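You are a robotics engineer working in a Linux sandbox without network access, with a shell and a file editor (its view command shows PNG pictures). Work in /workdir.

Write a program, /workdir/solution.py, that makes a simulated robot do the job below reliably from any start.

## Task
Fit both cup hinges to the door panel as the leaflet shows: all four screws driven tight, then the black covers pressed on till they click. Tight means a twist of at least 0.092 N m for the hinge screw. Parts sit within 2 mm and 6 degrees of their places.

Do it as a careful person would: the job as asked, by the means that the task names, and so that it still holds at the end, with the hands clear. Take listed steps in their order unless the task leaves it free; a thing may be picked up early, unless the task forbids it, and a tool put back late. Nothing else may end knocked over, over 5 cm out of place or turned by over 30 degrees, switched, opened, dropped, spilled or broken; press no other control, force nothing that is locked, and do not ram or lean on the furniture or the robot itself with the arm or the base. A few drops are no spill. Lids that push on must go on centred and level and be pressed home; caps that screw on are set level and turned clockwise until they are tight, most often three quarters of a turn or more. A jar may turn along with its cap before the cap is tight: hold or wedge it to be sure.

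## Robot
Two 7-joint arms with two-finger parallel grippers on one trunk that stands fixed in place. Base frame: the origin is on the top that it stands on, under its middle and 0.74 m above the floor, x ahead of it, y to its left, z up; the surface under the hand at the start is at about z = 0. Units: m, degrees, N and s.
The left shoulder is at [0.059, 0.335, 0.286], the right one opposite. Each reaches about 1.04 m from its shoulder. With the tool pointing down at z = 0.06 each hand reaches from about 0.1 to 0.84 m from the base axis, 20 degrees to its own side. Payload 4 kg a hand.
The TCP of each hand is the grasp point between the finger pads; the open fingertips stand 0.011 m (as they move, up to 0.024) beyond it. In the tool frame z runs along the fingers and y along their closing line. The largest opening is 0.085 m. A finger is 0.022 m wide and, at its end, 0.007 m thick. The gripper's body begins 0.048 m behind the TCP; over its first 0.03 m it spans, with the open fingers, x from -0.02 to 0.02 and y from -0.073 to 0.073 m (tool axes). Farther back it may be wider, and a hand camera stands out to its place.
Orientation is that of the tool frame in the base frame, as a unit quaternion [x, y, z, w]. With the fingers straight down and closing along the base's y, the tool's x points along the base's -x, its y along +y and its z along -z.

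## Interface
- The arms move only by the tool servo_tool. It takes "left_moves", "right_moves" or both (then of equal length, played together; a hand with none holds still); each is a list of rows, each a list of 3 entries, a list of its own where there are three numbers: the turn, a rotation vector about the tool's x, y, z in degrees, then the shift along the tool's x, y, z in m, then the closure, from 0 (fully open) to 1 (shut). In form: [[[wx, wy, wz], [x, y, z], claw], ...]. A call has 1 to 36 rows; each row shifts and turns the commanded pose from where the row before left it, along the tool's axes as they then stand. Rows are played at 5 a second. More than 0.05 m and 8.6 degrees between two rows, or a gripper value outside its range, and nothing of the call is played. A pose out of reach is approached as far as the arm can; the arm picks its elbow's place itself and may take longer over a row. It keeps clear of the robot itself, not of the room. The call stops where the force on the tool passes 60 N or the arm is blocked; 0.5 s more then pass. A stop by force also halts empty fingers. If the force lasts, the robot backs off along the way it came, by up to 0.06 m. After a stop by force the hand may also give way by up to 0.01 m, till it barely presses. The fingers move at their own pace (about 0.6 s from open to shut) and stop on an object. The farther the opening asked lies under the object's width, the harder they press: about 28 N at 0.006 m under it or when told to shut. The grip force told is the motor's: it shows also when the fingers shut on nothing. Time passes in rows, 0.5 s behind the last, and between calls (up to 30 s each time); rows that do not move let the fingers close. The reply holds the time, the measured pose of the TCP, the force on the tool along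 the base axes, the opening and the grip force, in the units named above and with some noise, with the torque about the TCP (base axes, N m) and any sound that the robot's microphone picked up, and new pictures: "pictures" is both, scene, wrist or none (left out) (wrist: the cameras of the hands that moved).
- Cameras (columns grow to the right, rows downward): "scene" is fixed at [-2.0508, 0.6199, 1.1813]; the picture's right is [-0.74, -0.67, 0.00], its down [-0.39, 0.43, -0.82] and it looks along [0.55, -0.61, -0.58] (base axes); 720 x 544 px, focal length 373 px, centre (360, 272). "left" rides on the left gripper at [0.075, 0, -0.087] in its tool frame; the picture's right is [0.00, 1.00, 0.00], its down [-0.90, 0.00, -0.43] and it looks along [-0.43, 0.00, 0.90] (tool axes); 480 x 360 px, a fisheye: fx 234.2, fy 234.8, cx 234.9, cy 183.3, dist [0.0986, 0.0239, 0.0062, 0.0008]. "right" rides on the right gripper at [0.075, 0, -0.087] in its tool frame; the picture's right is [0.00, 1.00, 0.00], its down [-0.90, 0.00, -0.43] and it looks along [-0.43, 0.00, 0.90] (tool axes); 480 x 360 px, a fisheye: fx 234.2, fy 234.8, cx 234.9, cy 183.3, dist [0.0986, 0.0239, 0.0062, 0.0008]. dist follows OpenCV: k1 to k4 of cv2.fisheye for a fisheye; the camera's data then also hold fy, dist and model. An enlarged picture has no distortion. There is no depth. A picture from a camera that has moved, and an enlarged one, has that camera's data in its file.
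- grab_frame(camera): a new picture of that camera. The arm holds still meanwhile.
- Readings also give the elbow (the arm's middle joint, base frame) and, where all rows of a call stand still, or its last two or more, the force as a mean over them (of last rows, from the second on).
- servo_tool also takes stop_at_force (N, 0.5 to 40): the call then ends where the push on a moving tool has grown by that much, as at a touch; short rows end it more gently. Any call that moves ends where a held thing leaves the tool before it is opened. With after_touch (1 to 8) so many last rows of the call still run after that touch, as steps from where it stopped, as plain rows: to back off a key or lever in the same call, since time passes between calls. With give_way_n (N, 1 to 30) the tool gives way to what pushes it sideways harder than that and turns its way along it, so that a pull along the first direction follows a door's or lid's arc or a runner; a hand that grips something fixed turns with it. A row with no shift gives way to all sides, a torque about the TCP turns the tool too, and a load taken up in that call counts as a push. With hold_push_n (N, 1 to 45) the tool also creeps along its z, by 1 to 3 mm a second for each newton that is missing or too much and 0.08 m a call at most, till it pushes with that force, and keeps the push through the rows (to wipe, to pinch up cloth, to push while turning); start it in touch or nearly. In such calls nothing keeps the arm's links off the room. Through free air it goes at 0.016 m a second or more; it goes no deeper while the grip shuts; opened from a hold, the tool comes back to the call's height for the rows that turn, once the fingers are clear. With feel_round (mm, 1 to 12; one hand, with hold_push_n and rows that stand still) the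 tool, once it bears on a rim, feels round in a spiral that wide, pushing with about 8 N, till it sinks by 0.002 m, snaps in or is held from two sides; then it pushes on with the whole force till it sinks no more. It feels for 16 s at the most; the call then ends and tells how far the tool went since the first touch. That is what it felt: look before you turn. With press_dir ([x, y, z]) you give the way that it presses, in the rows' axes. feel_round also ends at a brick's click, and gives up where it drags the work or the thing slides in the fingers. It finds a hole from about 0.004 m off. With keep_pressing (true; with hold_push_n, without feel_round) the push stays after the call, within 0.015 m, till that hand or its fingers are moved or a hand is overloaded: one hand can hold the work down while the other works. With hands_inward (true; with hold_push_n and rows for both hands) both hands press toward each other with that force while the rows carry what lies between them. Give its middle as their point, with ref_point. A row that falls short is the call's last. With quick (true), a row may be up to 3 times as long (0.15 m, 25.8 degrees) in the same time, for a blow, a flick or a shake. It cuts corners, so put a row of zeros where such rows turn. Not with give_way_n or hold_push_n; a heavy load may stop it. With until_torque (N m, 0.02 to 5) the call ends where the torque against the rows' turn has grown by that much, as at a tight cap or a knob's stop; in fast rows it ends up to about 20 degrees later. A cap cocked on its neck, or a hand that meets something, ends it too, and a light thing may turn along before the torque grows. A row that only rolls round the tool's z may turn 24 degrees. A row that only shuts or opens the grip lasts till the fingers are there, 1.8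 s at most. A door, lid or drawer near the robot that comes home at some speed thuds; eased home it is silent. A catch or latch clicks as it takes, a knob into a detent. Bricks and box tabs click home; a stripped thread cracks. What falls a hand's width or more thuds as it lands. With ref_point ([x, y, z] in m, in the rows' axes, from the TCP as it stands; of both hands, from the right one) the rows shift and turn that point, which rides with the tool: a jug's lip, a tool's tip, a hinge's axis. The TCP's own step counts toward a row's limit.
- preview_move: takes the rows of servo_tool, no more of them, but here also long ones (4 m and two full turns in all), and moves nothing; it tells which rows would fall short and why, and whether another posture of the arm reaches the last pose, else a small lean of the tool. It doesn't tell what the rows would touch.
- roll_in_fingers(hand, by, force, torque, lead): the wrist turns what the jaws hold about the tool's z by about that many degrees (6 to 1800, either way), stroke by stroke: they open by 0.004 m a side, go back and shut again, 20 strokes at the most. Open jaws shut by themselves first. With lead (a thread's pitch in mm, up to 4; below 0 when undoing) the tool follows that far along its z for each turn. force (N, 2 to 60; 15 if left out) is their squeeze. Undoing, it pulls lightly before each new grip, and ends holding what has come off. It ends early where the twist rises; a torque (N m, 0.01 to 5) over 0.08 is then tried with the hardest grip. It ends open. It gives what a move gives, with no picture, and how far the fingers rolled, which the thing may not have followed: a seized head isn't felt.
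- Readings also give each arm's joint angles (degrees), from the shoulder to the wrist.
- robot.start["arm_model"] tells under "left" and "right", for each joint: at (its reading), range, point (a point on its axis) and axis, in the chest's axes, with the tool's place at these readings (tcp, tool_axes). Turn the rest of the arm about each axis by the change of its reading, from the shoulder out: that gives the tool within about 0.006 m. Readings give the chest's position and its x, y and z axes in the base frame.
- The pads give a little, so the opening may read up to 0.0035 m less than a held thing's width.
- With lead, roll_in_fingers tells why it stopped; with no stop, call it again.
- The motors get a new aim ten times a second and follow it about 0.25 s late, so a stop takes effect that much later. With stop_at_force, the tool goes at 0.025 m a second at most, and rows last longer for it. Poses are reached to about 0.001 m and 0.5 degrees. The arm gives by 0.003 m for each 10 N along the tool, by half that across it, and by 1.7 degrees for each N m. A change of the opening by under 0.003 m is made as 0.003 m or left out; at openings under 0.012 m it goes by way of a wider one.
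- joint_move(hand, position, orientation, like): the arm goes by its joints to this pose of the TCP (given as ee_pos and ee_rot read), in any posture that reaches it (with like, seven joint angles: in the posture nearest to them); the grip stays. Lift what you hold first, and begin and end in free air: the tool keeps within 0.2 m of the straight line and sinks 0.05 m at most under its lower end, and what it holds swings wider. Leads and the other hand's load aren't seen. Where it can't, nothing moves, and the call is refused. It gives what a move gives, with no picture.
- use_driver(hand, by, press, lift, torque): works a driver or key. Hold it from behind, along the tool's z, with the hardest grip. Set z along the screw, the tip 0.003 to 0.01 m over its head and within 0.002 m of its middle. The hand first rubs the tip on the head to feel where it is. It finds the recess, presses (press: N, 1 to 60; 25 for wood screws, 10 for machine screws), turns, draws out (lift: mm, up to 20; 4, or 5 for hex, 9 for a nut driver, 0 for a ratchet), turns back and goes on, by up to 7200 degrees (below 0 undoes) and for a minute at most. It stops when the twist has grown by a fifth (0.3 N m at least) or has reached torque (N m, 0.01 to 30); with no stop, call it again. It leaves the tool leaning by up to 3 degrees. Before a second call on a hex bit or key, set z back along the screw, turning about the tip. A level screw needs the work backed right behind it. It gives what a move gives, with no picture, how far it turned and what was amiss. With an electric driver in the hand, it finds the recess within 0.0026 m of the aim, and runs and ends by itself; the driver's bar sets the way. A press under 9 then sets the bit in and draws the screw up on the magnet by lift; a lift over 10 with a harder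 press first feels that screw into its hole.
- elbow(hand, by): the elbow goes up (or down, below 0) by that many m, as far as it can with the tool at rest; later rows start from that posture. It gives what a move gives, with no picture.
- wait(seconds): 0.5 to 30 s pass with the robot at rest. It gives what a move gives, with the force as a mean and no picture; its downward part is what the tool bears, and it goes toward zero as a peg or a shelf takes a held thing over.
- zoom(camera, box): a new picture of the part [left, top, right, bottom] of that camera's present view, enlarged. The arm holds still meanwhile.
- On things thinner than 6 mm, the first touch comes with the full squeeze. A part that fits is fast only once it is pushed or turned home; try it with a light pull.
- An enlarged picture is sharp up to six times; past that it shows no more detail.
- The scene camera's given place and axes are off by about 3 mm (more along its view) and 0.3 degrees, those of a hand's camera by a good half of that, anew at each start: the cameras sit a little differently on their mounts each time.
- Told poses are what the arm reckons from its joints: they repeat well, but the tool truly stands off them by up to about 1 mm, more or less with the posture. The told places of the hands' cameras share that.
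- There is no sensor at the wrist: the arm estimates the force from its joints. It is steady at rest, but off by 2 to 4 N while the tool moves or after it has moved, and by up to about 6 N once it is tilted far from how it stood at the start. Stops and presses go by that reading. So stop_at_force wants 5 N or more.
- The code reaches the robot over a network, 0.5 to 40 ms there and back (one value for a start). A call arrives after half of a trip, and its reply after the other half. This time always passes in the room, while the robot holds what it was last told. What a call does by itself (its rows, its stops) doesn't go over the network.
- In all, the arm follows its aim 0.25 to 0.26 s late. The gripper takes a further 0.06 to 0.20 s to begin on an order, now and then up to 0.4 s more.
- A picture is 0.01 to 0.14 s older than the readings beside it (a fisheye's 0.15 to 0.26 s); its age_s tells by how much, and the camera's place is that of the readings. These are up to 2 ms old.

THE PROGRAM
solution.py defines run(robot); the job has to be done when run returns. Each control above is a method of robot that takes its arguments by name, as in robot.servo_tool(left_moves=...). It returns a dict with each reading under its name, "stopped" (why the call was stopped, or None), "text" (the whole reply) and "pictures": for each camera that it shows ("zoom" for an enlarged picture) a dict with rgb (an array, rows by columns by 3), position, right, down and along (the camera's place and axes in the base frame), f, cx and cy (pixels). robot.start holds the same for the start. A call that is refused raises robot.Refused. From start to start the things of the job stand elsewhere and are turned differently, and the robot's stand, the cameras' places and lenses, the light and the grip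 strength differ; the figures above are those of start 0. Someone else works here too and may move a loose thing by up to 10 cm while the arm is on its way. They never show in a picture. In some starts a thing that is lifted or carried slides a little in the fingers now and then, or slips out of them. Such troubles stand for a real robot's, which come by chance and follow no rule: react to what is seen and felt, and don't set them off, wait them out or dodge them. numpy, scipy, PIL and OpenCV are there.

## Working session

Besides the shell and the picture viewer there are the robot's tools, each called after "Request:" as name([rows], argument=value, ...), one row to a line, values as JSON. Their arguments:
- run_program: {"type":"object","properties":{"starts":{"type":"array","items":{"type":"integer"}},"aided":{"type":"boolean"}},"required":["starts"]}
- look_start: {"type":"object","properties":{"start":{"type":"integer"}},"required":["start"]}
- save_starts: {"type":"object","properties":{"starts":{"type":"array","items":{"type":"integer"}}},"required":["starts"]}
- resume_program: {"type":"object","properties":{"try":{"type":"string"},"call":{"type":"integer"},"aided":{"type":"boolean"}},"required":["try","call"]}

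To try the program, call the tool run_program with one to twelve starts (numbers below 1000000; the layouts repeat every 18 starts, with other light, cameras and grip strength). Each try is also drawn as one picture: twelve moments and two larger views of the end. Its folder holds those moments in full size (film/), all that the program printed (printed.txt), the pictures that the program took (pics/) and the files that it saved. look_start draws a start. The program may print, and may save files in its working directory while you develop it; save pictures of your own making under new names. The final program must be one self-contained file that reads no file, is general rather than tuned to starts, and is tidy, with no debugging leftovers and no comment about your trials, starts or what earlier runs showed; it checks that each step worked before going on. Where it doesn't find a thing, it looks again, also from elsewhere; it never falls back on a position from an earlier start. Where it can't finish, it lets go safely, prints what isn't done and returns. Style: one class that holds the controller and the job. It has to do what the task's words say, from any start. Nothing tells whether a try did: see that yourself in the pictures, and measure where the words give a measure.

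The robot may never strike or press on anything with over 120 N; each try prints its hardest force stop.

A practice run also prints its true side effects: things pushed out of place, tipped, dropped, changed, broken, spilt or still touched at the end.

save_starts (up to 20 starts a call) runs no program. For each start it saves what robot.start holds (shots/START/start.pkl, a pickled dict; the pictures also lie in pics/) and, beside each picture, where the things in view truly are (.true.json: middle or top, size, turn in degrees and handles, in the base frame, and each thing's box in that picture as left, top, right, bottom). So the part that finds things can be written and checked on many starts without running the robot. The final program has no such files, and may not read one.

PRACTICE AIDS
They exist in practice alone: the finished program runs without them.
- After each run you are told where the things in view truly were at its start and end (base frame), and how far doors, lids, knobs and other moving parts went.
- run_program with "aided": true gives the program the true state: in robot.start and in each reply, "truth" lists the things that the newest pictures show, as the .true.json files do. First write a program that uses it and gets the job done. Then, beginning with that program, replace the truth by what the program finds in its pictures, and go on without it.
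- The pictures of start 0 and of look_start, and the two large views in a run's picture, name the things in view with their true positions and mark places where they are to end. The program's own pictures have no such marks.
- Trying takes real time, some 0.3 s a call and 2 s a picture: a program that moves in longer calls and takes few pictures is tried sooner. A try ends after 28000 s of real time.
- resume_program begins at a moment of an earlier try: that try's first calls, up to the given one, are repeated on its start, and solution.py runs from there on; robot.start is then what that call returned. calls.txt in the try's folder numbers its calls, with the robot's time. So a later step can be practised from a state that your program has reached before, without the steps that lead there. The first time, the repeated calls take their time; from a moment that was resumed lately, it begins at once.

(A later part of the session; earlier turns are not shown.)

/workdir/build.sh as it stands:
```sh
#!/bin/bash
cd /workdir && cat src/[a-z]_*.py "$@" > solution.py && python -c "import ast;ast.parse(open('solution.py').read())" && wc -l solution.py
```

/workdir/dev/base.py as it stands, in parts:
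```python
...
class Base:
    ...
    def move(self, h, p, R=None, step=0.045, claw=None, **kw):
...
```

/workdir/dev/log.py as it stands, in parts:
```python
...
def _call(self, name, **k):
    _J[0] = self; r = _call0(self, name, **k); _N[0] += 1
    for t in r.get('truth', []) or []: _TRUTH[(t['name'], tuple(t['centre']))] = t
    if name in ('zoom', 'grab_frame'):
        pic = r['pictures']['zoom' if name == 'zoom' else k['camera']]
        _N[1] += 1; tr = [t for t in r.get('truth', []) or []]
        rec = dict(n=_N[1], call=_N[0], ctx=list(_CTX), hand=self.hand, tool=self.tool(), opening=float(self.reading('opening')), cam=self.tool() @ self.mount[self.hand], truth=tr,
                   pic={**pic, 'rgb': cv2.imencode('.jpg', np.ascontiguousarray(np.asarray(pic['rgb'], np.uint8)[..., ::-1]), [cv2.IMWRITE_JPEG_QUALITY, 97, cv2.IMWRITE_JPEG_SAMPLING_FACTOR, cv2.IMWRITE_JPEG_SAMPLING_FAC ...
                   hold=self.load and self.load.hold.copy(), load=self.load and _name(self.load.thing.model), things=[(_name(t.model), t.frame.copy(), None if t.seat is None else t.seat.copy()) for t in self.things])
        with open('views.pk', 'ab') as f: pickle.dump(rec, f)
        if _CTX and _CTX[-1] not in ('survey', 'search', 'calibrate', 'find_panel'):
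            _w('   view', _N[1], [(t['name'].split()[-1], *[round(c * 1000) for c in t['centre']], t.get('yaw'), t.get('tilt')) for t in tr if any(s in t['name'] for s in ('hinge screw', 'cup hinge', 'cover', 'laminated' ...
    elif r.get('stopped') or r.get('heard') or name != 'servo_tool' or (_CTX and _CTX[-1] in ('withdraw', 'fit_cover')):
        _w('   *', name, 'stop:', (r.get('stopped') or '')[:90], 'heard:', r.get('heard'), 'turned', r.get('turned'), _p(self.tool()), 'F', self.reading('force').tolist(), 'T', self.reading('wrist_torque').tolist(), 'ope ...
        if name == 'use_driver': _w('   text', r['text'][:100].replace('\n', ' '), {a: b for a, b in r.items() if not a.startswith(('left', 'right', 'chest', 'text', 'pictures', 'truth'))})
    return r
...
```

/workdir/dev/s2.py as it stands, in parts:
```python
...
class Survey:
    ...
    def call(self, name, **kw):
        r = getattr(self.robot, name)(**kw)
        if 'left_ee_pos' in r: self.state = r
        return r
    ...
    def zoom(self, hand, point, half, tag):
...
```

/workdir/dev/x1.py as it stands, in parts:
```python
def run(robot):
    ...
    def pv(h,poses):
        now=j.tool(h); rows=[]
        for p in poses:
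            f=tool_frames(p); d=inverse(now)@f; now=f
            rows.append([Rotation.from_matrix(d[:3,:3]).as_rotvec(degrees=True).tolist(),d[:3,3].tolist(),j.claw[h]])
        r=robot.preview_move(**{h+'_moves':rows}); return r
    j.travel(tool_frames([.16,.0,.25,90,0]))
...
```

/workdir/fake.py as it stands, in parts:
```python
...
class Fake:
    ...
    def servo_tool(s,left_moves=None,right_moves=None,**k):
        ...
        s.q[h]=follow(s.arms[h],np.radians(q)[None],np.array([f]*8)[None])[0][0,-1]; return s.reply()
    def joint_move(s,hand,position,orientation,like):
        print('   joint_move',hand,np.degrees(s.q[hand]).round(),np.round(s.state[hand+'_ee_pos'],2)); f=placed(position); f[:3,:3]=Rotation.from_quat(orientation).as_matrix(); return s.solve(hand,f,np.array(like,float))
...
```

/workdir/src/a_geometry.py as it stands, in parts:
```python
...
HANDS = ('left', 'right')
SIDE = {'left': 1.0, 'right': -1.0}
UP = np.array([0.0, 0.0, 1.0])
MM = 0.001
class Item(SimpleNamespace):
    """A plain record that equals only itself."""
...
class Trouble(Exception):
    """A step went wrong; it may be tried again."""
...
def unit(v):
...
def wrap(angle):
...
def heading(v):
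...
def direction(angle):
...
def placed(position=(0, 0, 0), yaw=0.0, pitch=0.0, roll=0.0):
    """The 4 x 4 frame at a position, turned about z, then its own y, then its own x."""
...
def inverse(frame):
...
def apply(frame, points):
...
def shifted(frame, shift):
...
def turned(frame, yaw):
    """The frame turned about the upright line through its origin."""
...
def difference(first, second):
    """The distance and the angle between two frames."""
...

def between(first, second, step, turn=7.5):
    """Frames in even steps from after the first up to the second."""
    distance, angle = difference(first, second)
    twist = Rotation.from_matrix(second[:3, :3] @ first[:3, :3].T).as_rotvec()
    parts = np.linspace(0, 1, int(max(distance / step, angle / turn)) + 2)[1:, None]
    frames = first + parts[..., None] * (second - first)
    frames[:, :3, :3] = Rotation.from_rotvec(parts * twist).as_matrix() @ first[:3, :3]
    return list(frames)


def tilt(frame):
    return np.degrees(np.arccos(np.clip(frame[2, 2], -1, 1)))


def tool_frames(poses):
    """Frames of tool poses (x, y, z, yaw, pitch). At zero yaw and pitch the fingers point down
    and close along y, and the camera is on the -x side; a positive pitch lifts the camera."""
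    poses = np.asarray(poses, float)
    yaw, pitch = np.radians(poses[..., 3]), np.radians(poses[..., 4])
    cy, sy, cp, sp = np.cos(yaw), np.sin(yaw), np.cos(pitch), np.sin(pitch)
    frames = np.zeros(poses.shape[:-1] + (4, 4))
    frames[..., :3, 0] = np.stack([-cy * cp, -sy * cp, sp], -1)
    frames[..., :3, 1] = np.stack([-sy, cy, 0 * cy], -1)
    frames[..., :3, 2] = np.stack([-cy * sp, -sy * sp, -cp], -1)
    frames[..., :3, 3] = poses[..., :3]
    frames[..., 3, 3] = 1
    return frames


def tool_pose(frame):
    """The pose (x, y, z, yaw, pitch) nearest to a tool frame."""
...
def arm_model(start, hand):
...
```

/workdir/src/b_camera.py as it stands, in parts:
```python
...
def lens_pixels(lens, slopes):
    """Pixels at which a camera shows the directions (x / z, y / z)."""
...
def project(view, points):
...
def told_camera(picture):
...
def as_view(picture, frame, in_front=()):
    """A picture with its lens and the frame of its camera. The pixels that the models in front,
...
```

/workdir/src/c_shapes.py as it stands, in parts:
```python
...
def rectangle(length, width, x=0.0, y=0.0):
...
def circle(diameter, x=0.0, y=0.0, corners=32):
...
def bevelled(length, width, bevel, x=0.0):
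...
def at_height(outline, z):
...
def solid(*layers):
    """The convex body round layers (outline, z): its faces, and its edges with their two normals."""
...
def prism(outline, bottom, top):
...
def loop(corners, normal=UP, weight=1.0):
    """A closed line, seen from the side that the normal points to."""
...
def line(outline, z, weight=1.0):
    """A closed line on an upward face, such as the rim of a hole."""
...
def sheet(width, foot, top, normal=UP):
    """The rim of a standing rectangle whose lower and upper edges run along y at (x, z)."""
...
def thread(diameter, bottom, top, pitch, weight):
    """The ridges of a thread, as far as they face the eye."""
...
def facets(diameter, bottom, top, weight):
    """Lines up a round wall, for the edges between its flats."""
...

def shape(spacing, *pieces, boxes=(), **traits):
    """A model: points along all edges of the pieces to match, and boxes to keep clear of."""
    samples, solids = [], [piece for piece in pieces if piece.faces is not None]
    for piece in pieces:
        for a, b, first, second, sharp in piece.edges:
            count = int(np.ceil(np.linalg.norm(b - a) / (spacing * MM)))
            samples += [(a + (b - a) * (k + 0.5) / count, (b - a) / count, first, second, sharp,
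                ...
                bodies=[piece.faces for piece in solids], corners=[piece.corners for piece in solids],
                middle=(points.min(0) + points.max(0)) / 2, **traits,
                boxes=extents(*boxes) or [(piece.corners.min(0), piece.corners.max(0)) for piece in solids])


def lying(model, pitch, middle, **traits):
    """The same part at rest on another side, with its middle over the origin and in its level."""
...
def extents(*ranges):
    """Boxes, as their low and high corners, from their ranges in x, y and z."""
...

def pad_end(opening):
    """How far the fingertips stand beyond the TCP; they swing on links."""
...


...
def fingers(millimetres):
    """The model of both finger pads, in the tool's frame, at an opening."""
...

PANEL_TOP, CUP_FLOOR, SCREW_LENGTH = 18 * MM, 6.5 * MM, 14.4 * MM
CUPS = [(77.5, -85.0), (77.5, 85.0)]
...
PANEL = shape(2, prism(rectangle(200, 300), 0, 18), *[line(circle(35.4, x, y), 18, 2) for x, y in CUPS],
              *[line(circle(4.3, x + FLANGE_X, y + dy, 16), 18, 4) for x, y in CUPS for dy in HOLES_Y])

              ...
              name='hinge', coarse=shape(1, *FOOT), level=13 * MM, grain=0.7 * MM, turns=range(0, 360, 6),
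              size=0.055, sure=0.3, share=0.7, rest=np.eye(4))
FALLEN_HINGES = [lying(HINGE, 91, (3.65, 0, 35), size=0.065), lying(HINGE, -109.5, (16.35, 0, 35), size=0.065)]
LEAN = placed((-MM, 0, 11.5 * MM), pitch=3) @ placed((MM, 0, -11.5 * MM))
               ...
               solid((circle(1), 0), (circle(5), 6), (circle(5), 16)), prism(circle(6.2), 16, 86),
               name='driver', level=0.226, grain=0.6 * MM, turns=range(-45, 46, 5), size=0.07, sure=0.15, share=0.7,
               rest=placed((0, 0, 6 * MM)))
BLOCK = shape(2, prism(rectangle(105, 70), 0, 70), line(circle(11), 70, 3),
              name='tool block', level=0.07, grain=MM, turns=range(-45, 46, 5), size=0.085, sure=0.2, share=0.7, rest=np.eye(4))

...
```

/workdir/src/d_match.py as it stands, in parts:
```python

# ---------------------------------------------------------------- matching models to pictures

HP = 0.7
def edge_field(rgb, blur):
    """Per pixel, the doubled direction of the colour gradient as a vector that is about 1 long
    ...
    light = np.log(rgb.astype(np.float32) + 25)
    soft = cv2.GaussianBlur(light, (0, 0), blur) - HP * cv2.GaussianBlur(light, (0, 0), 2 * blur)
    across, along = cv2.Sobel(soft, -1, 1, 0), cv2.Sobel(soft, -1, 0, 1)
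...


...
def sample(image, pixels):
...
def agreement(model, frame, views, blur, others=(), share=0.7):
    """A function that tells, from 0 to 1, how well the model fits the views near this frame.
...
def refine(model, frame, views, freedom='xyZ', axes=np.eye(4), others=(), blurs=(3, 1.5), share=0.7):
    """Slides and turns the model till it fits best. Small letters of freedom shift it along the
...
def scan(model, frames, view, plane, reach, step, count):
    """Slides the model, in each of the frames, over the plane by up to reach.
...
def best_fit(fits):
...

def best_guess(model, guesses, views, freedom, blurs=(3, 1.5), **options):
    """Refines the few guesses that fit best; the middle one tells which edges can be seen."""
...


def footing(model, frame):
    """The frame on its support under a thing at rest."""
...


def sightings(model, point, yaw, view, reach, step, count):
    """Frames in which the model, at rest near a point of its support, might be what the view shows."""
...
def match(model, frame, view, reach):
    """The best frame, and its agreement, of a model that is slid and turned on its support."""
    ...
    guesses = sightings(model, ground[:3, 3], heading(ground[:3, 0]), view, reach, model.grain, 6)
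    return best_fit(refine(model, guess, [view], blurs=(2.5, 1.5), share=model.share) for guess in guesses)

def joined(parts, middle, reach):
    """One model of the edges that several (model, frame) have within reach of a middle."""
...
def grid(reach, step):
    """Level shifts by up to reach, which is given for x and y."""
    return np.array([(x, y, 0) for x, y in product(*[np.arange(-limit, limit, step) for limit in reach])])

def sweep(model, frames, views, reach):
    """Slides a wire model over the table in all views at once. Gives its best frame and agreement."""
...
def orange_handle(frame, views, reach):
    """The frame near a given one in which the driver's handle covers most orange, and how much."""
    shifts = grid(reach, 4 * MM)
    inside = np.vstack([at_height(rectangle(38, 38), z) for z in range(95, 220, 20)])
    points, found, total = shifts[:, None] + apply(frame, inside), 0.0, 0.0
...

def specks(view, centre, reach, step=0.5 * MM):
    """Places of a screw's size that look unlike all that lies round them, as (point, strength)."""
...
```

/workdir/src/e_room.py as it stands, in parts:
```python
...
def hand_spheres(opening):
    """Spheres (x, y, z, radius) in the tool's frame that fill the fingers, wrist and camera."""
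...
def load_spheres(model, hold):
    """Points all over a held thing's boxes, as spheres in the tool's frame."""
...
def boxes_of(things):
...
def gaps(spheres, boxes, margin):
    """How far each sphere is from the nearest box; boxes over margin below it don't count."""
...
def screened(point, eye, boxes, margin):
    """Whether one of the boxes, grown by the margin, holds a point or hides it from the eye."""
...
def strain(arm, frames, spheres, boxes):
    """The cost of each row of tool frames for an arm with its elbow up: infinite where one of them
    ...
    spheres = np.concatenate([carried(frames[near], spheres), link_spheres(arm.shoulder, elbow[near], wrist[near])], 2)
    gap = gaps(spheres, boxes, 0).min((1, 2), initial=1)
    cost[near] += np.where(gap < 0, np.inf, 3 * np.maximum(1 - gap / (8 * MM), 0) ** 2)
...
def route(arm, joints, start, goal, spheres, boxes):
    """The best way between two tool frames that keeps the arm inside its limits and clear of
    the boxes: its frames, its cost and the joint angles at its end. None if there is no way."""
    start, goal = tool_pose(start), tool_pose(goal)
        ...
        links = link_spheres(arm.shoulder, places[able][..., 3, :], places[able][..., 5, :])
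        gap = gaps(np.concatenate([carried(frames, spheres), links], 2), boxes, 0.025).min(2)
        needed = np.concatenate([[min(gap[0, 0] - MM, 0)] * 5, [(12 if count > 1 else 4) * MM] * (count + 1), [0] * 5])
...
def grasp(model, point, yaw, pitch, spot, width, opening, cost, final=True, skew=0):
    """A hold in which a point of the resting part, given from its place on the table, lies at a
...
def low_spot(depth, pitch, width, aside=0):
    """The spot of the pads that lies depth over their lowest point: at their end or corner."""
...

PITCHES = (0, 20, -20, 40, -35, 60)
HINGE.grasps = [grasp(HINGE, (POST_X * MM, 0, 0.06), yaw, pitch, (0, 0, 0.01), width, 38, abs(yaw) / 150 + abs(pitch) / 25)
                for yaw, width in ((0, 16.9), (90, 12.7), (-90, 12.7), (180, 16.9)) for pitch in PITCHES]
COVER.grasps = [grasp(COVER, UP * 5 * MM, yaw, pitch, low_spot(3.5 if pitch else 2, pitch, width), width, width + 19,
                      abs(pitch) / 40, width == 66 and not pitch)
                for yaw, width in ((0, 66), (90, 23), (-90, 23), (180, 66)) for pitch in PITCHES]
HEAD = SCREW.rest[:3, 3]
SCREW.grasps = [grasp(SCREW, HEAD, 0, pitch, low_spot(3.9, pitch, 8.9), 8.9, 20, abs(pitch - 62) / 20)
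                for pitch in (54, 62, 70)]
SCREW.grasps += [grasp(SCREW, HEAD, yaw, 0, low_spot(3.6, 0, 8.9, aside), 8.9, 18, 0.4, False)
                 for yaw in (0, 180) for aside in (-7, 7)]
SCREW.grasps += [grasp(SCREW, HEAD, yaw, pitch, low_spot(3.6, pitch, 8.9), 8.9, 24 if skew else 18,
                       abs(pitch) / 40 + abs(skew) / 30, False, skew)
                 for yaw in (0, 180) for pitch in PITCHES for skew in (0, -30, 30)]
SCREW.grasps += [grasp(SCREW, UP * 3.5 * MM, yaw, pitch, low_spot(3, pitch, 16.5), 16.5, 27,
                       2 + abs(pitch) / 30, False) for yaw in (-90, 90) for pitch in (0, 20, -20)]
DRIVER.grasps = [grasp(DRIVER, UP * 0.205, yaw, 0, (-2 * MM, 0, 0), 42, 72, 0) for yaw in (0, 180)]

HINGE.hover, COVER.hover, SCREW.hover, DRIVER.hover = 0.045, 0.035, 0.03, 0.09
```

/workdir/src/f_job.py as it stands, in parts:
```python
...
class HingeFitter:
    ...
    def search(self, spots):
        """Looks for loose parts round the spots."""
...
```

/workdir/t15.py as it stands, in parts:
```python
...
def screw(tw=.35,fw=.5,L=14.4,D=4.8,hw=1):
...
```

```bash
cd /workdir && python - <<'E'
import re,glob,numpy as np
for f in sorted(glob.glob('runs/020*/log.txt')):
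    L=open(f).read().split('\n'); ctx=''; out=[]; h=None; t0=0
    for l in L:
        m=re.search(r'> (fit_hinge|stand_screw|drive_screw|fit_cover|return_driver|set_down|take)',l)
        if m: ctx=m.group(1) if m.group(1) not in('take',) else ctx
        if '>> bring' in l and ctx=='set_down' and '>>> bring' not in l: ctx='stand_screw'
        m=re.search(r'(hover|lower) .*load \(([-\d.]+) ([-\d.]+) ([-\d.]+)',l)
        if m:
            p=np.array(m.groups()[1:],float); c=int(re.search(r'c(\d+)',l).group(1))
            if m.group(1)=='hover': h=p; n=c-t0
            elif h is not None and ctx=='stand_screw': out.append('%d:%.1f,%.1f,%.1f'%(n,*(p-h))); h=None
        m=re.search(r'c(\d+)',l)
        if m: t0=int(m.group(1))
    print(f[5:16],*out)
E
```

```text
020_start36 12:-0.1,-0.2,-4.5 12:-0.2,0.3,-2.0 12:-0.5,0.7,-5.4 12:-0.3,-0.1,-4.2 2:0.0,0.3,-4.3
020_start37 2:-0.8,0.3,-1.5 8:0.2,-0.3,-4.3 3:-0.2,-0.3,-1.4 12:-0.4,0.1,-2.3 4:-0.2,0.2,-4.6 2:-0.7,0.1,-3.6 12:-0.4,0.2,-3.2 4:-0.2,-0.3,-3.2 12:1.2,0.3,-3.2 7:0.0,-0.1,-3.6 4:0.2,-0.1,-3.1 5:0.1,0.0,-3.2
020_start39
020_start40 10:0.0,-0.1,-4.5 9:-0.7,-0.2,-3.8 12:-0.5,0.8,-0.5 12:-0.8,0.8,-2.6 4:0.1,-0.3,-3.5 4:0.1,0.4,-3.6 2:0.4,-0.6,-3.6 12:-0.4,-1.1,-3.1
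020_start42 2:-0.1,-0.1,-4.2
020_start44 3:-0.2,0.0,-1.7 11:0.2,0.0,-1.5 10:0.3,-0.4,-5.1 10:-0.5,-0.6,-4.8 11:0.3,0.5,-4.6 12:0.5,0.4,-6.1 11:-0.4,-0.5,-6.0
```

```bash
cd /workdir && grep -n 'c16[2-6] ' runs/020_start44/log.txt | cut -c1-170 | head -5; cat > dev/p1.py <<'E'

def run(robot):
    st=[robot.start]
    hand = 'left' if st[0]['left_opening']<.012 else 'right'
    def tool():
        f = placed(st[0][hand+'_ee_pos']); f[:3,:3]=Rotation.from_quat(st[0][hand+'_ee_rot']).as_matrix(); return f
    R=tool()[:3,:3]; z=[0,0,0]
    def go(d,**k):
        st[0]=robot.servo_tool(**{hand+'_moves':[[z,(R.T@np.array(d)*MM).tolist(),1],[z,z,1],[z,z,1]]},**k); return tool()[:3,3]*1000
    p0=tool()[:3,3]*1000; c=p0+(0,0,4); go((0,0,4)); E=[]
    for d in [.5]*20+[-.5]*20:
        c=c+(0,0,d); E.append(go((0,0,d))-c)
    E=np.array(E)
    for a in range(3): print('xyz'[a],' '.join('%d'%round(e*10) for e in E[:,a]))
    print(E.mean(0).round(2),E.std(0).round(2))
    for off in ((-.7,-.5),):
        go((*off,-2.5))
        st[0]=r=robot.servo_tool(**{hand+'_moves':[[z,z,1]]*3},hold_push_n=8,feel_round=3,press_dir=(R.T@[0,0,-1]).tolist())
        print(r['stopped'],r['heard'],(tool()[:3,3]*1000-p0).round(1),r[hand+'_force'],r['time']); print([l for l in r['text'].split('\n') if not l.startswith(('left','right','chest','truth'))][:4])
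    r=robot.zoom(camera=hand,box=[195,170,275,250])
E
cat src/a_geometry.py dev/p1.py > solution.py
```

```text
267: 247.7 c163     hover None (363.9 -3.3 51.9|90 -25) F [-0.5, 0.1, 0.7] load (364.1 13.5 36.0|89.5 -0.2 0.1)
268: 249.6 c164     * servo_tool stop: stopped in row 7 (left hand): the force on the tool changed by as much as was asked; the c heard: None turned None (363.7 -3.3 50.2
269: 249.6 c164     lower True (363.7 -3.3 50.2|90 -25) F [-1.0, 0.1, 2.1] load (363.9 13.5 34.3|89.5 -0.2 0.1)
```

Request:
resume_program(try="020_start44", call=164)

```text
start 44: the program crashed; ended at 313 s after 43 calls; force stops 0; side effects: hg screw is still touched; picture: runs/023_start44/film.png
truly, at the start (base frame, m): laminated door panel middle [0.297, 0.123, 0.009], turned -91.0 degrees; cup hinge middle [0.198, -0.105, 0.038], turned -174.0 degrees; cup hinge middle [0.12, -0.127, 0.038], turned -3.0 degrees; hinge screw middle [0.279, -0.091, 0.003], turned -80.0 degrees; hinge screw middle [0.093, 0.104, 0.003], turned -114.0 degrees; hinge screw middle [0.182, -0.169, 0.003], turned 145.0 degrees; hinge screw middle [0.448, -0.043, 0.003], turned 23.0 degrees; hinge cover middle [0.099, -0.064, 0.005], turned -17.0 degrees; hinge cover middle [0.337, -0.091, 0.005], turned 98.0 degrees; electric cross screwdriver middle [0.38, 0.332, 0.159], turned 0.0 degrees; way bar (green end pushed in: it drives in; red: o middle [0.38, 0.327, 0.108], slid to 0.005 (shut -0.005, open 0.005); plywood drawer bottom middle [0.422, -0.32, 0.084], turned -90.0 degrees; long divider middle [0.389, -0.32, 0.032], turned -90.0 degrees; long divider middle [0.353, -0.32, 0.032], turned -90.0 degrees; electric cross screwdriver shaft middle [0.38, 0.333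, 0.055], turned to -0.0 degrees (shut 0.0, open 360.0); short divider middle [0.317, -0.32, 0.032], turned -90.0 degrees
truly, at the end (base frame, m): laminated door panel middle [0.296, 0.125, 0.009], turned -91.0 degrees; cup hinge middle [0.374, 0.038, 0.044], turned -92.0 degrees; cup hinge middle [0.377, 0.208, 0.044], turned -90.0 degrees; hinge screw middle [0.279, -0.091, 0.003], turned -80.0 degrees; hinge screw middle [0.093, 0.104, 0.003], turned -114.0 degrees; hinge cover middle [0.099, -0.064, 0.005], turned -17.0 degrees; hinge cover middle [0.337, -0.091, 0.005], turned 98.0 degrees; door hinges leaflet middle [0.579, 0.115, 0.133], turned -90.0 degrees; screw block middle [0.145, 0.115, 0.008], turned -90.0 degrees; long divider middle [0.353, -0.32, 0.032], turned -90.0 degrees; long divider middle [0.389, -0.32, 0.032], turned -90.0 degrees; divider rack middle [0.335, -0.32, 0.013], turned -90.0 degrees; short divider middle [0.317, -0.32, 0.032], turned -90.0 degrees; plywood drawer bottom middle [0.422, -0.32, 0.084], turned -90.0 degrees; short divider middle [0.281, -0.32, 0.032], turned -90.0 degrees; tool block middle [0.38, 0.333, 0.035], turned 0.0 degrees
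truly, parts that move: way bar (green end pushed in: it drives in; red: o slides from -5 (shut) to 5 (open) mm: 5 at the start, 5 to 5 on the way, 5 at the end; electric cross screwdriver shaft turns from 0 (shut) to 360 (open) degrees: -0 at the start, -0 to -0 on the way, -0 at the end
x -1 0 0 1 1 0 0 0 0 1 2 2 7 6 6 6 8 8 8 7 8 8 6 6 6 6 4 7 7 4 4 5 5 5 5 5 5 4 4 7
y 2 2 3 0 1 2 3 0 0 2 1 1 -5 -5 -9 -8 -9 -8 -7 -6 -6 -7 -6 -7 -6 -7 -3 -2 -2 -2 -2 -2 -2 -3 -4 -5 -5 -5 -5 -4
z -3 3 -3 1 -5 1 -4 1 -5 -1 6 1 2 -3 5 0 4 8 2 8 0 6 0 6 2 7 7 0 5 0 6 2 8 -2 3 -2 3 -2 4 -1
[ 0.43 -0.31  0.18] [0.28 0.35 0.37]
Traceback (most recent call last):
  File "solution.py", line 179, in run
    print(r['stopped'],r['heard'],(tool()[:3,3]*1000-p0).round(1),r[hand+'_force'],r['time']); print([l for l in r['text'].split('\n') if not l.startswith(('left','right','chest','truth'))][:4])
                       ~^^^^^^^^^
KeyError: 'heard'
```

```bash
cd /workdir && python - <<'E'
s=open('dev/p1.py').read()
a=s.index("    for d in [.5]"); b=s.index("    for off in")
s=s[:a]+s[b:]
s=s.replace("r['heard']","r.get('heard')").replace("for off in ((-.7,-.5),):","for off in ((-.7,-.5),):")
s=s.replace("    r=robot.zoom(camera=hand,box=[195,170,275,250])","    r=robot.zoom(camera=hand,box=[195,190,275,270])")
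s=s.replace("    for off in ((","    r=robot.zoom(camera=hand,box=[195,190,275,270])\n    for off in ((")
open('dev/p1.py','w').write(s)
E
cat src/a_geometry.py dev/p1.py > solution.py
```

```text
(no output)
```

Request:
resume_program(try="020_start44", call=164)

```text
start 44: the program ran to its end; ended at 269 s after 5 calls; force stops 0; side effects: hg screw is still touched; picture: runs/024_start44/film.png
truly, at the start (base frame, m): laminated door panel middle [0.297, 0.123, 0.009], turned -91.0 degrees; cup hinge middle [0.198, -0.105, 0.038], turned -174.0 degrees; cup hinge middle [0.12, -0.127, 0.038], turned -3.0 degrees; hinge screw middle [0.279, -0.091, 0.003], turned -80.0 degrees; hinge screw middle [0.093, 0.104, 0.003], turned -114.0 degrees; hinge screw middle [0.182, -0.169, 0.003], turned 145.0 degrees; hinge screw middle [0.448, -0.043, 0.003], turned 23.0 degrees; hinge cover middle [0.099, -0.064, 0.005], turned -17.0 degrees; hinge cover middle [0.337, -0.091, 0.005], turned 98.0 degrees; electric cross screwdriver middle [0.38, 0.332, 0.159], turned 0.0 degrees; way bar (green end pushed in: it drives in; red: o middle [0.38, 0.327, 0.108], slid to 0.005 (shut -0.005, open 0.005); plywood drawer bottom middle [0.422, -0.32, 0.084], turned -90.0 degrees; long divider middle [0.389, -0.32, 0.032], turned -90.0 degrees; long divider middle [0.353, -0.32, 0.032], turned -90.0 degrees; electric cross screwdriver shaft middle [0.38, 0.333, 0.055], turned to -0.0 degrees (shut 0.0, open 360.0); short divider middle [0.317, -0.32, 0.032], turned -90.0 degrees
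truly, at the end (base frame, m): laminated door panel middle [0.298, 0.125, 0.009], turned -90.0 degrees; cup hinge middle [0.378, 0.04, 0.044], turned -91.0 degrees; cup hinge middle [0.377, 0.21, 0.044], turned -89.0 degrees; hinge screw middle [0.279, -0.091, 0.003], turned -80.0 degrees; hinge screw middle [0.093, 0.104, 0.003], turned -114.0 degrees; hinge screw middle [0.367, 0.018, 0.025], turned -110.0 degrees; hinge screw middle [0.448, -0.043, 0.003], turned 23.0 degrees; hinge cover middle [0.099, -0.064, 0.005], turned -17.0 degrees; hinge cover middle [0.337, -0.091, 0.005], turned 98.0 degrees; door hinges leaflet middle [0.579, 0.115, 0.133], turned -90.0 degrees; screw block middle [0.145, 0.115, 0.008], turned -90.0 degrees; long divider middle [0.353, -0.32, 0.032], turned -90.0 degrees; long divider middle [0.389, -0.32, 0.032], turned -90.0 degrees; divider rack middle [0.335, -0.32, 0.013], turned -90.0 degrees; short divider middle [0.317, -0.32, 0.032], turned -90.0 degrees; plywood drawer bottom middle [0.422, -0.32, 0.084], turned -90.0 degrees
truly, parts that move: way bar (green end pushed in: it drives in; red: o slides from -5 (shut) to 5 (open) mm: 5 at the start, 5 to 5 on the way, 5 at the end; electric cross screwdriver shaft turns from 0 (shut) to 360 (open) degrees: -0 at the start, -0 to -0 on the way, -0 at the end
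None None [ 2.   5.3 -5.6] [-3.5, 6.5, 10.0] 268.9
['time: 268.9', 'the left tool went since the first touch: [0.0023, 0.0056, -0.0052]']
```

```bash
cd /workdir && python - <<'E'
import cv2,glob,numpy as np
f=sorted(glob.glob('runs/024*/pics/*zoom*.png'))[-2:]; print(f)
cv2.imwrite('pics/m1.png',np.hstack([cv2.imread(x) for x in f]))
E
```

```text
['runs/024_start44/pics/195_zoom.png', 'runs/024_start44/pics/199_zoom.png']
```

View /workdir/pics/m1.png

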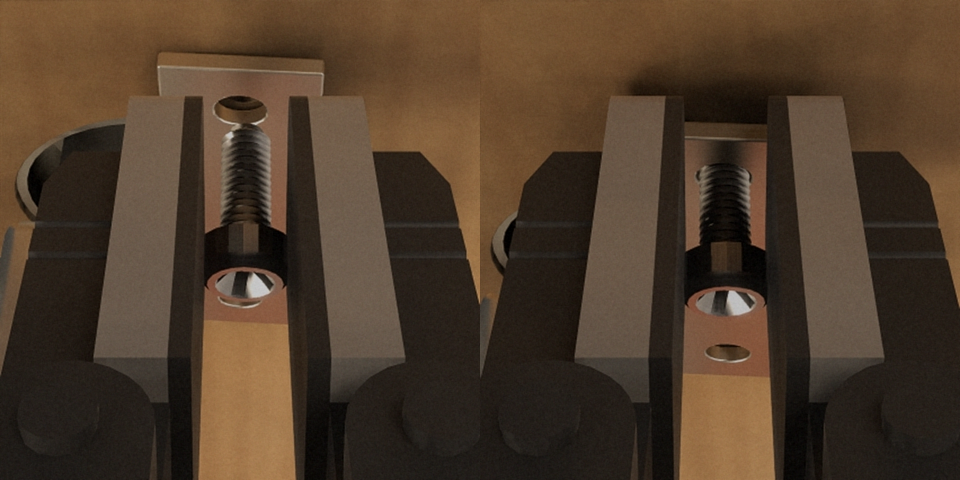

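```bash
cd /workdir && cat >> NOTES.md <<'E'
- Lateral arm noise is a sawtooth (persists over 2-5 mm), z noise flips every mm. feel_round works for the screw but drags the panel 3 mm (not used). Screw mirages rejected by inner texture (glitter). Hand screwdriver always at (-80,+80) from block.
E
python - <<'E'
p='src/d_match.py'; s=open(p).read()
s=s.replace("HP = 0.7\n","").replace("HP * cv2","0.7 * cv2")
a=s.index('def best_guess('); b=s.index('def footing(')
s=s[:a]+'''def best_shift(model, frame, shifts, views, freedom, blurs=(3, 1.5), **options):
    """Refines the model from those few of the shifts in which it fits best."""
    score = agreement(model, frame, views, blurs[0], options.get('others', ()), 0)
    guesses = sorted((shifted(frame, shift) for shift in shifts), key=score)[-4:]
    return best_fit(refine(model, guess, views, freedom, blurs=blurs, **options) for guess in guesses)


'''+s[b:]
s=s.replace('''    """Level shifts by up to reach, which is given for x and y."""
    return np.array([(x, y, 0) for x, y in product(*[np.arange(-limit, limit, step) for limit in reach])])''',
'''    """Shifts by up to reach, which is given for x, y and z."""
    return np.array(list(product(*[np.arange(-int(limit / step), limit / step + 0.1) * step for limit in reach])))''')
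s=s.replace('''def specks(''','''def glitter(view, frame):
    """How much more detail there is inside a screw than in the rest of the picture."""
    soft = cv2.GaussianBlur(np.log(view.rgb.astype(np.float32).mean(2) + 25), (0, 0), 1)
    detail = np.hypot(cv2.Sobel(soft, -1, 1, 0), cv2.Sobel(soft, -1, 0, 1))
    inside = np.vstack([at_height(circle(2, corners=4), z) for z in np.arange(-13, 1, 0.25)])
    return np.median(sample(detail, project(view, apply(frame, inside))[None])) - np.median(detail)


def specks(''')
s=s.replace("share=model.share) for guess","share=model.share) for guess")
open(p,'w').write(s)

p='src/c_shapes.py'; s=open(p).read()
s=s.replace("def shape(spacing, *pieces, boxes=(), **traits):","def shape(spacing, *pieces, boxes=(), name='', share=0.7, **traits):")
s=s.replace("middle=(points.min(0) + points.max(0)) / 2, **traits,","middle=(points.min(0) + points.max(0)) / 2, name=name, share=share, **traits,")
s=s.replace(" share=0.7,\n","\n").replace("sure=0.3, share=0.7,","sure=0.3,").replace("sure=0.15, share=0.7,","sure=0.15,").replace("sure=0.2, share=0.7,","sure=0.2,")
a=s.index('PANEL_TOP, CUP_FLOOR')
s=s[:a]+'''PANEL_TOP, CUP_FLOOR = 18 * MM, 6.5 * MM
CUPS = [(77.5, -85.0), (77.5, 85.0)]
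FLANGE_X, HOLES_Y, POST_X = -9.5, (-22.5, 22.5), 10.0
PANEL = shape(2, prism(rectangle(200, 300), 0, 18), *[line(circle(35.4, x, y), 18, 2) for x, y in CUPS],
              *[line(circle(4.3, x + FLANGE_X, y + dy, 16), 18, 4) for x, y in CUPS for dy in HOLES_Y])

# A loose thing has its frame at rest on a support. It is searched for in a level over that support,
# with a grain and in turns; a picture of its size shows it, and from an agreement of sure on it counts.
FOOT = [prism(circle(34.9), 0, 11.5), prism(rectangle(17, 59.8, FLANGE_X), 11.5, 13.1),
        *[line(circle(5.7, FLANGE_X, y, 16), 13.1, 3) for y in HOLES_Y]]
POST = bevelled(12.7, 16.9, 0.75, POST_X)
SPOTS = [loop(np.insert(circle(7.5, 0, z, 16), 0, 3.65, axis=1) * MM, direction(180)) for z in (40, 60.5)]
HINGE = shape(1, *FOOT, *SPOTS, solid((POST, 20), (POST, 74.3), (rectangle(11.2, 15.4, POST_X), 75)),
              name='hinge', rest=np.eye(4), level=13 * MM, grain=0.7 * MM, turns=range(0, 360, 6),
              size=0.055, sure=0.27, coarse=shape(1, *FOOT))
COVER = shape(1, solid((rectangle(23, 66), 0), (rectangle(23, 66), 8.5), (rectangle(20, 63), 10)),
              name='cover', rest=np.eye(4), level=8 * MM, grain=0.7 * MM, turns=range(-90, 90, 5),
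              size=0.05, sure=0.27)
SCREW = shape(0.4, solid((circle(8.9), -2.1), (circle(8.9), 0.8), (circle(7.1), 2.1)), line(circle(6.0), 2.1),
              solid((circle(4.6), -2.1), (circle(4.6), -13.3), (circle(3.8), -14.4)),
              thread(4.8, -13.3, -3.1, 0.5, 0.25), facets(8.95, -2.1, 0.8, 0.5),
              name='screw', rest=placed((6 * MM, 0, 4.4 * MM), pitch=79), level=4 * MM, grain=0.15 * MM,
              turns=range(0, 360, 10), size=0.026, sure=0.08, share=1)

CROSS = np.array([[x * a - y * b, x * b + y * a] for a, b in ((1, 0), (0, 1), (-1, 0), (0, -1))
                  for x, y in ((6, -1.1), (6, 1.1), (1.1, 1.1))])
DRIVER = shape(1.5, solid((bevelled(38, 38, 2), 86), (bevelled(42, 42, 2.5), 88.5),
                          (bevelled(42, 42, 2.5), 217.5), (bevelled(37, 37, 2), 220)), line(CROSS, 220, 3),
               *[sheet(28, (21 * side, 96), (21 * side, 186), np.array([side, 0, 0])) for side in (-1, 1)],
               solid((circle(1), 0), (circle(5), 6), (circle(5), 16)), prism(circle(6.2), 16, 86),
               name='driver', rest=placed(UP * 6 * MM), level=0.226, grain=0.6 * MM, turns=range(-45, 46, 5),
               size=0.07, sure=0.13)
BLOCK = shape(2, prism(rectangle(105, 70), 0, 70), line(circle(11), 70, 3),
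              rest=np.eye(4), level=0.07, grain=MM, turns=range(-45, 46, 5), size=0.085, sure=0.2)

# Until it is screwed down, a hinge hangs on its flange and leans in the cup.
LEAN = placed((-MM, 0, 11.5 * MM), pitch=3) @ placed((MM, 0, -11.5 * MM))
STANDING, DRIVEN, SCREW_TIP = placed(UP * 13.3 * MM), placed(UP * 3.7 * MM), -UP * 14.4 * MM

SCREW_BLOCK = shape(4, line(rectangle(40, 136), 16), *[line(circle(5, 0, y, 6), 16) for y in (-48, -16, 16, 48)],
                    boxes=[(-21, 21, -69, 69, 0, 16)])
LEAFLET = shape(12, sheet(420, (0, 0), (0, 327)), boxes=[(-2, 200, -213, 213, 0, 329)])
RACK = shape(8, sheet(193, (90, 13), (84, 155)),
             *[line(rectangle(5, length, 54 - 36 * k), 52) for k, length in enumerate((188, 188, 117, 117, 117))],
             boxes=[(-110, 110, -63, 63, 0, 53), (12, 60, -98, 98, 0, 53), (80, 95, -101, 101, 0, 157)])
HAND_TOOLS = room((-190, 30, 58, 102, 0, 33))
WALL = room((0, 500, -2000, 2000, 0, 1500))
UNSEEN = room((-500, 1500, -2000, 0, 0, 268))
UPPER_ARM = room(*[(-a, a, -b, b, 230, 750) for a, b in ((82, 34), (34, 82), (62, 62))])
STAND = room((-1000, 1500, -2000, 2000, -100, 0), (-120, 74, -30, 30, 82, 102), (-42, 42, -33, 33, 0, 82),
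             (-16, 16, -16, 16, 0, 900),
             *[(x - a, x + a, y - b, y + b, 0, top) for x, y, top in ((0, 0, 50), (60, 330, 340), (60, -330, 340))
               for a, b in ((51, 20), (20, 51), (38, 38))])
'''
s=s.replace('''def pad_end(''','''def room(*ranges):
    """A model that is only kept clear of."""
    return Item(name='', boxes=extents(*ranges))


def pad_end(''')
open(p,'w').write(s)

p='src/e_room.py'; s=open(p).read()
s=s.replace("gap = gaps(spheres, boxes, 0).min((1, 2), initial=1)","gap = gaps(spheres, boxes + arm.fence, 0).min((1, 2), initial=1)")
s=s.replace("links], 2), boxes, 0.025)","links], 2), boxes + arm.fence, 0.025)")
a=s.index('PITCHES = ')
s=s[:a]+'''PITCHES = (0, 20, -20, 40, -35, 60)
HEAD = SCREW.rest[:3, 3]

# A part is approached from and lifted to its hover. In the fingers it is looked at in its details
# (point, size); it may have slid down by its play, and have moved with its freedom.
vars(HINGE).update(hover=0.065, details=[((0, 0, 0.008), 0.05)], play=0.046, freedom='xyzY', grasps=[
    grasp(HINGE, (POST_X * MM, 0, 0.042), yaw, pitch, (0, 0, 0.01), width, 38, abs(yaw) / 150 + abs(pitch) / 25)
    for yaw, width in ((0, 16.9), (90, 12.7), (-90, 12.7), (180, 16.9)) for pitch in PITCHES])
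vars(COVER).update(hover=0.04, details=[((0, 0, 0.006), 0.04)], play=0.008, freedom='xyzY', grasps=[
    grasp(COVER, UP * 5 * MM, yaw, pitch, low_spot(3.5 if pitch else 3, pitch, width), width, width + 19,
          abs(pitch) / 40, width == 66 and not pitch)
    for yaw, width in ((0, 66), (90, 23), (-90, 23), (180, 66)) for pitch in PITCHES])
vars(DRIVER).update(hover=0.09, details=[((0, 0, 0.06), 0.05), ((0, 0, 0.205), 0.04)], play=0.024, freedom='xyzXY',
                    grasps=[grasp(DRIVER, UP * 0.205, yaw, 0, (-2 * MM, 0, 0), 42, 72, 0) for yaw in (0, 180)])
vars(SCREW).update(hover=0.03, details=[(SCREW.middle, 0.02)], play=0.004, freedom='yzX', grasps=[
    *[grasp(SCREW, HEAD, 0, pitch, low_spot(3.9, pitch, 8.9), 8.9, 20, abs(pitch - 62) / 20) for pitch in (54, 62, 70)],
    *[grasp(SCREW, HEAD, yaw, 0, low_spot(3.6, 0, 8.9, aside), 8.9, 18, 0.4, False)
      for yaw in (0, 180) for aside in (-7, 7)],
    *[grasp(SCREW, HEAD, yaw, pitch, low_spot(3.6, pitch, 8.9), 8.9, 24 if skew else 18,
            abs(pitch) / 40 + abs(skew) / 30, False, skew)
      for yaw in (0, 180) for pitch in PITCHES for skew in (0, -30, 30)],
    *[grasp(SCREW, UP * 3.5 * MM, yaw, pitch, low_spot(3, pitch, 16.5), 16.5, 27, 2 + abs(pitch) / 30, False)
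      for yaw in (-90, 90) for pitch in (0, 20, -20)]])


def fallen_hinge(pitch, face):
    """A hinge that has tipped over, so that a face of its post is on top. It is taken by the post."""
    model = lying(HINGE, pitch, (face, 0, 35), size=0.065, hover=0.05)
    post = apply(model.rest, (POST_X * MM, 0, 0.045))
    model.grasps = [grasp(model, post, yaw, lean, low_spot(5, lean, 16.9), 16.9, 34, 0.3 - abs(lean) / 200)
                    for yaw in (0, 180) for lean in (0, 25, -25, 45, -45, 60)]
    return model


HINGES = [HINGE, fallen_hinge(91, 3.65), fallen_hinge(-109.5, 16.35)]
'''
open(p,'w').write(s)
E
cat > src/f_job.py <<'E'


# ---------------------------------------------------------------- the robot at its job

class HingeFitter:
    """One hand works at a time while the other is parked. A step whose check fails is a setback;
    it is then begun again from a new look, with other choices."""

    def __init__(self, robot):
        self.robot, self.state, self.sounds = robot, robot.start, ''
        self.arms = {hand: arm_model(robot.start, hand) for hand in HANDS}
        for arm, other in zip(self.arms.values(), reversed(self.arms.values())):
            arm.fence = boxes_of([Item(model=UPPER_ARM, frame=placed(other.shoulder * [1, 1, 0]))])
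        self.lens = {hand: as_view(robot.start['pictures'][hand], np.eye(4)) for hand in HANDS}
        self.mount = {hand: inverse(self.tool(hand)) @ told_camera(robot.start['pictures'][hand]) for hand in HANDS}
        self.claw = {hand: 0.0 for hand in HANDS}
        self.hand, self.parked, self.load = HANDS[0], False, None
        self.things, self.missed_at, self.mirages, self.dead_ends = [], [], [], []
        self.stand = self.add(STAND, np.eye(4))
        self.wall = self.add(WALL, placed((0.565, 0, 0)))
        self.unseen = self.add(UNSEEN, placed((0, 1.2, 0)))
        self.panel = self.driver = self.block = None
        self.cups = [Item(name=f'the {side} hinge', seat=placed((x * MM, y * MM, CUP_FLOOR)), hinge=None, cover=None)
                     for side, (x, y) in zip(('right', 'left'), CUPS)]
        self.holes = [Item(name=f'the {side} screw of {cup.name}', cup=cup, y=y, screw=None, tried=False, tight=False)
                      for cup in self.cups for side, y in zip(('right', 'left'), HOLES_Y)]
        self.setbacks, self.dice = 0, np.random.default_rng(0)

    # ------------------------------------------------------------ readings and what is known

    def call(self, name, **arguments):
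        try:
            reply = getattr(self.robot, name)(**arguments)
        except self.robot.Refused as refusal:
            raise Trouble(f'{name} was refused: {refusal}')
        if 'left_ee_pos' in reply:
            self.state = reply
        self.sounds += str(reply.get('heard') or '')
        return reply

    def reading(self, name, hand=None):
        return np.array(self.state[f'{hand or self.hand}_{name}'])

    def tool(self, hand=None):
        frame = placed(self.reading('ee_pos', hand))
        frame[:3, :3] = Rotation.from_quat(self.reading('ee_rot', hand)).as_matrix()
        return frame

    def joints(self, hand=None):
        return np.radians(self.reading('joint angles', hand))

    def add(self, model, frame, score=1.0):
        """Notes a thing. Its seat is its frame on the panel once it is fitted there."""
        self.things.append(Item(model=model, frame=frame, score=score, seat=None, examined=False))
        return self.things[-1]

    def miss(self, thing, point):
        """Forgets a thing, which is to be looked for round a point."""
        self.things.remove(thing)
        self.missed_at.append(point[:2])

    def loose(self, model):
        return [thing for thing in self.things if thing.model.name == model.name and thing.seat is None]

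    def fitted(self):
        return [thing for thing in self.things if thing.seat is not None]

    def fix(self, thing, seat):
        thing.frame, thing.seat = self.panel.frame @ seat, seat

    def move_panel(self, frame):
        self.panel.frame = frame
        for thing in self.fitted():
            self.fix(thing, thing.seat)

    def move_block(self, frame):
        self.block.frame, self.driver.frame = frame, frame @ DRIVER.rest

    @staticmethod
    def flange(cup, y=0.0):
        """The frame on the panel's face under a point of a hinge's flange."""
        return cup.seat @ placed((FLANGE_X * MM, y * MM, PANEL_TOP - CUP_FLOOR))

    def obstacles(self, *spared):
        held = self.load and self.load.thing
        return boxes_of(thing for thing in self.things if thing is not held and thing not in spared)

    def spheres(self, hand):
        """The room that a hand takes as it is now."""
        spheres = hand_spheres(min(self.reading('opening', hand), 0.085))
        if self.load and hand == self.hand:
            return np.vstack([spheres, load_spheres(self.load.thing.model, self.load.hold)])
        return spheres

    def pads(self):
        return [(fingers(round(self.reading('opening') / MM)), self.tool())]

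    def in_hand(self):
        return [(self.load.thing.model, self.tool() @ self.load.hold)] if self.load else []

    # ------------------------------------------------------------ moving

    def rows(self, frames):
        steps = [inverse(first) @ second for first, second in zip([self.tool(), *frames], frames)]
        return [[Rotation.from_matrix(step[:3, :3]).as_rotvec(degrees=True).tolist(), step[:3, 3].tolist(),
                 self.claw[self.hand]] for step in steps]

    def play(self, frames, **options):
        """Takes the tool through frames and lets it come to rest. Tells whether a wanted touch
        ended the move."""
        rows, stopped = self.rows([*frames, frames[-1], frames[-1]]), None
        while rows and not stopped:
            stopped = self.call('servo_tool', **{f'{self.hand}_moves': rows[:36]}, **options)['stopped']
            rows = rows[36:]
        if stopped:
            self.call('wait', seconds=0.6)
        if self.load and self.reading('opening') < self.load.grasp.width - 4 * MM:
            thing, self.load = self.load.thing, None
            self.miss(thing, self.tool()[:3, 3])
            raise Trouble(f'the {thing.model.name} slipped out of the fingers')
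        if stopped and not options:
            raise Trouble(f'a move was stopped: {stopped}')
        return bool(stopped)

    def slide(self, frame, step=0.02, **options):
        return self.play(between(self.tool(), frame, step), **options)

    def rise(self, height, step=0.015):
        self.slide(shifted(self.tool(), UP * height), step)

    def feel(self, height, force=8, step=4 * MM):
        """Goes straight up or down until it touches or has come that far. Tells whether it touched."""
        return self.slide(shifted(self.tool(), UP * height), step, stop_at_force=force)

    def settle(self, frame, point, tolerance):
        """Goes to a frame and corrects until a point of the tool is where that frame puts it."""
        self.slide(frame, 0.012)
        for _ in range(10):
            error = apply(frame, point) - apply(self.tool(), point)
            if np.linalg.norm(error * [1, 1, 0.3]) < tolerance:
                break
            self.slide(shifted(self.tool(), 0.6 * error))

    def grip(self, opening):
        claw = float(np.clip(1 - opening / 0.085, 0, 1))
        if claw != self.claw[self.hand]:
            self.claw[self.hand] = claw
            self.play([self.tool()])

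    def would_fall_short(self, frames):
        rows = self.rows([*frames[5:-1:len(frames) // 36 + 1], frames[-1]])
        return self.call('preview_move', **{f'{self.hand}_moves': rows})[f'{self.hand} hand would fall short']

    def travel(self, goal):
        """Takes the hand to a frame by a way that is clear."""
        way = route(self.arms[self.hand], self.joints(), self.tool(), goal, self.spheres(self.hand), self.obstacles())
        if way and not self.would_fall_short(way.frames):
            self.parked = False
            for leg in (way.frames[5:6], way.frames[6:-5], [goal]):
                corners = [self.tool(), *leg]
                if not alike(corners[0], corners[-1], 3 * MM, 2):
                    self.play([frame for a, b in zip(corners, corners[1:]) for frame in between(a, b, 0.035, 8)])
        if not alike(self.tool(), goal, 8 * MM, 4):
            self.dead_ends.append(goal)
            raise Trouble('the arm has no clear way to its goal')

    def raise_elbow(self):
        """Undoes the sideways drift of the elbow that long moves leave behind."""
        shoulder_bend, swivel = np.degrees(self.joints()[1:3])
        if 30 < abs(swivel) and (shoulder_bend > 0 or abs(swivel) < 60):
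            self.call('elbow', hand=self.hand, by=0.2)

    def park(self):
        """Takes the hand up and aside, and leaves the arm in its plain posture."""
        if self.parked:
            return
        shoulder, bearing = self.arms[self.hand].shoulder * [1, 1, 0], 55 * SIDE[self.hand]
        frame = tool_frames([*shoulder + 0.36 * direction(bearing) + 0.35 * UP, bearing + 180, 0])
        try:
            self.travel(frame)
            self.raise_elbow()
        except Trouble:
            self.feel(0.36 - self.tool()[2, 3], 15, 0.03)
            outward = (self.tool()[:3, 3] - shoulder) * [1, 1, 0]
            self.slide(shifted(self.tool(), 0.3 * unit(outward) - outward), 0.03)
        if not alike(self.tool(), frame, 0.02, 5) or np.abs(self.joints()[[2, 4]]).max() > 0.6:
            self.call('joint_move', hand=self.hand, position=frame[:3, 3].tolist(), like=[-bearing, 10, 0, 90, 0, 80, 0],
                      orientation=Rotation.from_matrix(frame[:3, :3]).as_quat().tolist())
        self.parked = True

    def use(self, hand):
        if hand != self.hand:
            self.park()
            self.hand = hand

    def choose(self, options):
        """The cheapest option whose hand can go through all its stops. An option has a hand, a cost
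        and stops (frame, spheres, boxes). After setbacks the costs are shaken, to try other ways."""
        best, ways, found = None, {}, 0
        self.raise_elbow()
        for option in options:
            option.cost += (option.hand != self.hand) * 0.4 + self.dice.random() * min(self.setbacks, 4) * 0.3
        for option in sorted(options, key=lambda option: option.cost):
            if found >= 4 or len(ways) > 80 or best and option.cost > best.cost - 0.3:
                break
            joints, frame, key = self.joints(option.hand), self.tool(option.hand), option.hand.encode()
            for goal, spheres, boxes in option.stops:
                key += goal.tobytes()
                if key not in ways:
                    ways[key] = route(self.arms[option.hand], joints, frame, goal, spheres, boxes)
                if ways[key] is None:
                    break
                option.cost += ways[key].cost + 3 * sum(alike(goal, end, 0.015, 8) for end in self.dead_ends)
                joints, frame = ways[key].joints, goal
            else:
                found += 1
                best = option if best is None or option.cost < best.cost else best
        return best

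    # ------------------------------------------------------------ seeing

    def camera(self):
        return self.tool() @ self.mount[self.hand]

    def overview(self):
        """The upper part of the hand camera's picture, where the fingers are not in the way."""
        picture = self.call('grab_frame', camera=self.hand)['pictures'][self.hand]
        return as_view({**picture, 'rgb': picture['rgb'][:205]}, self.camera(), self.in_hand())

    def closeup(self, point, size, in_front=None):
        """An enlarged picture that reaches by size to all sides of a point."""
        local, lens = apply(inverse(self.camera()), point), self.lens[self.hand]
        pixels = lens_pixels(lens, (local[:2] + circle(2 * size, corners=4)) / local[2])
        corners = np.clip([pixels.min(0), pixels.max(0)], 0, lens.rgb.shape[1::-1])
        picture = self.call('zoom', camera=self.hand, box=[int(value) for value in corners.flat])['pictures']['zoom']
        return as_view(picture, self.camera(), self.pads() + self.in_hand() if in_front is None else in_front)

    def calibrate(self):
        """Finds how far the camera sits off its told place, from where it shows the open pads."""
        tool, model = self.tool(), fingers(round(self.reading('opening') / MM, 1))
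        views = [self.closeup(apply(tool, (0.011, side * 0.0455, -0.007)), 0.018, ()) for side in (-1, 1)]
        shifts = (grid((4, 5, 5), 1) * [1, 0.6, 1.4] * MM) @ tool[:3, :3].T
        frame, score = best_shift(model, tool, shifts, views, 'xyz', (5, 2, 1), axes=tool)
        if score > 0.17:
            self.mount[self.hand] = inverse(frame) @ self.camera()

    def look_at(self, point, distances, slant, yaws, leans=(0, 12, -12, 25, -25, 40)):
        """Brings a camera to one of the distances from a point, which it then sees at a slant
        from the fingers' direction. Of the leans of its sight line, small ones are preferred."""
        ray, options, boxes = np.array([-np.sin(np.radians(slant)), 0, np.cos(np.radians(slant))]), [], self.obstacles()
        sights = list(product(distances, yaws, leans))
        screens = boxes_of(thing for thing in self.things if thing.model in (HINGE, DRIVER, BLOCK, RACK, LEAFLET, STAND))
        for hand in (self.hand,) if self.load else HANDS:
            eye, spheres = self.mount[hand][:3, 3], self.spheres(hand)
            frames = np.array([tool_frames([*point, yaw, slant + lean]) @ placed(-eye - distance * ray)
                               for distance, yaw, lean in sights])
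            costs = strain(self.arms[hand], frames[:, None], spheres + [0, 0, 0, 5 * MM], boxes)
            options += [Item(hand=hand, stops=[(frame, spheres, boxes)],
                             cost=cost + (lean / 20) ** 2 + 3 * (distance / distances[0] - 1)
                             + 3 * screened(point + UP * 5 * MM, apply(frame, eye), screens, 2 * MM))
                        for frame, cost, (distance, _, lean) in zip(frames, costs, sights) if cost < np.inf]
        option = self.choose(options)
        if option is None:
            raise Trouble('no camera can be brought over the place')
        self.use(option.hand)
        self.travel(option.stops[0][0])

    def look_over(self, point):
        self.look_at(np.array([*point[:2], 0]), (0.41, 0.46, 0.58), 8, range(0, 360, 90))
        if not self.load:
            self.grip(0.085)
        return self.overview()

    def find(self, model, spots, level, step, sure):
        """Looks down on one spot after another until a large thing shows. Gives its frame and the views."""
        views = []
        for spot in spots:
            views.append(self.look_over(spot))
            centre = np.array([*spot[:2], 0])
            guesses = scan(model, [placed(centre, yaw) for yaw in range(-60, 61, 4)], views[-1],
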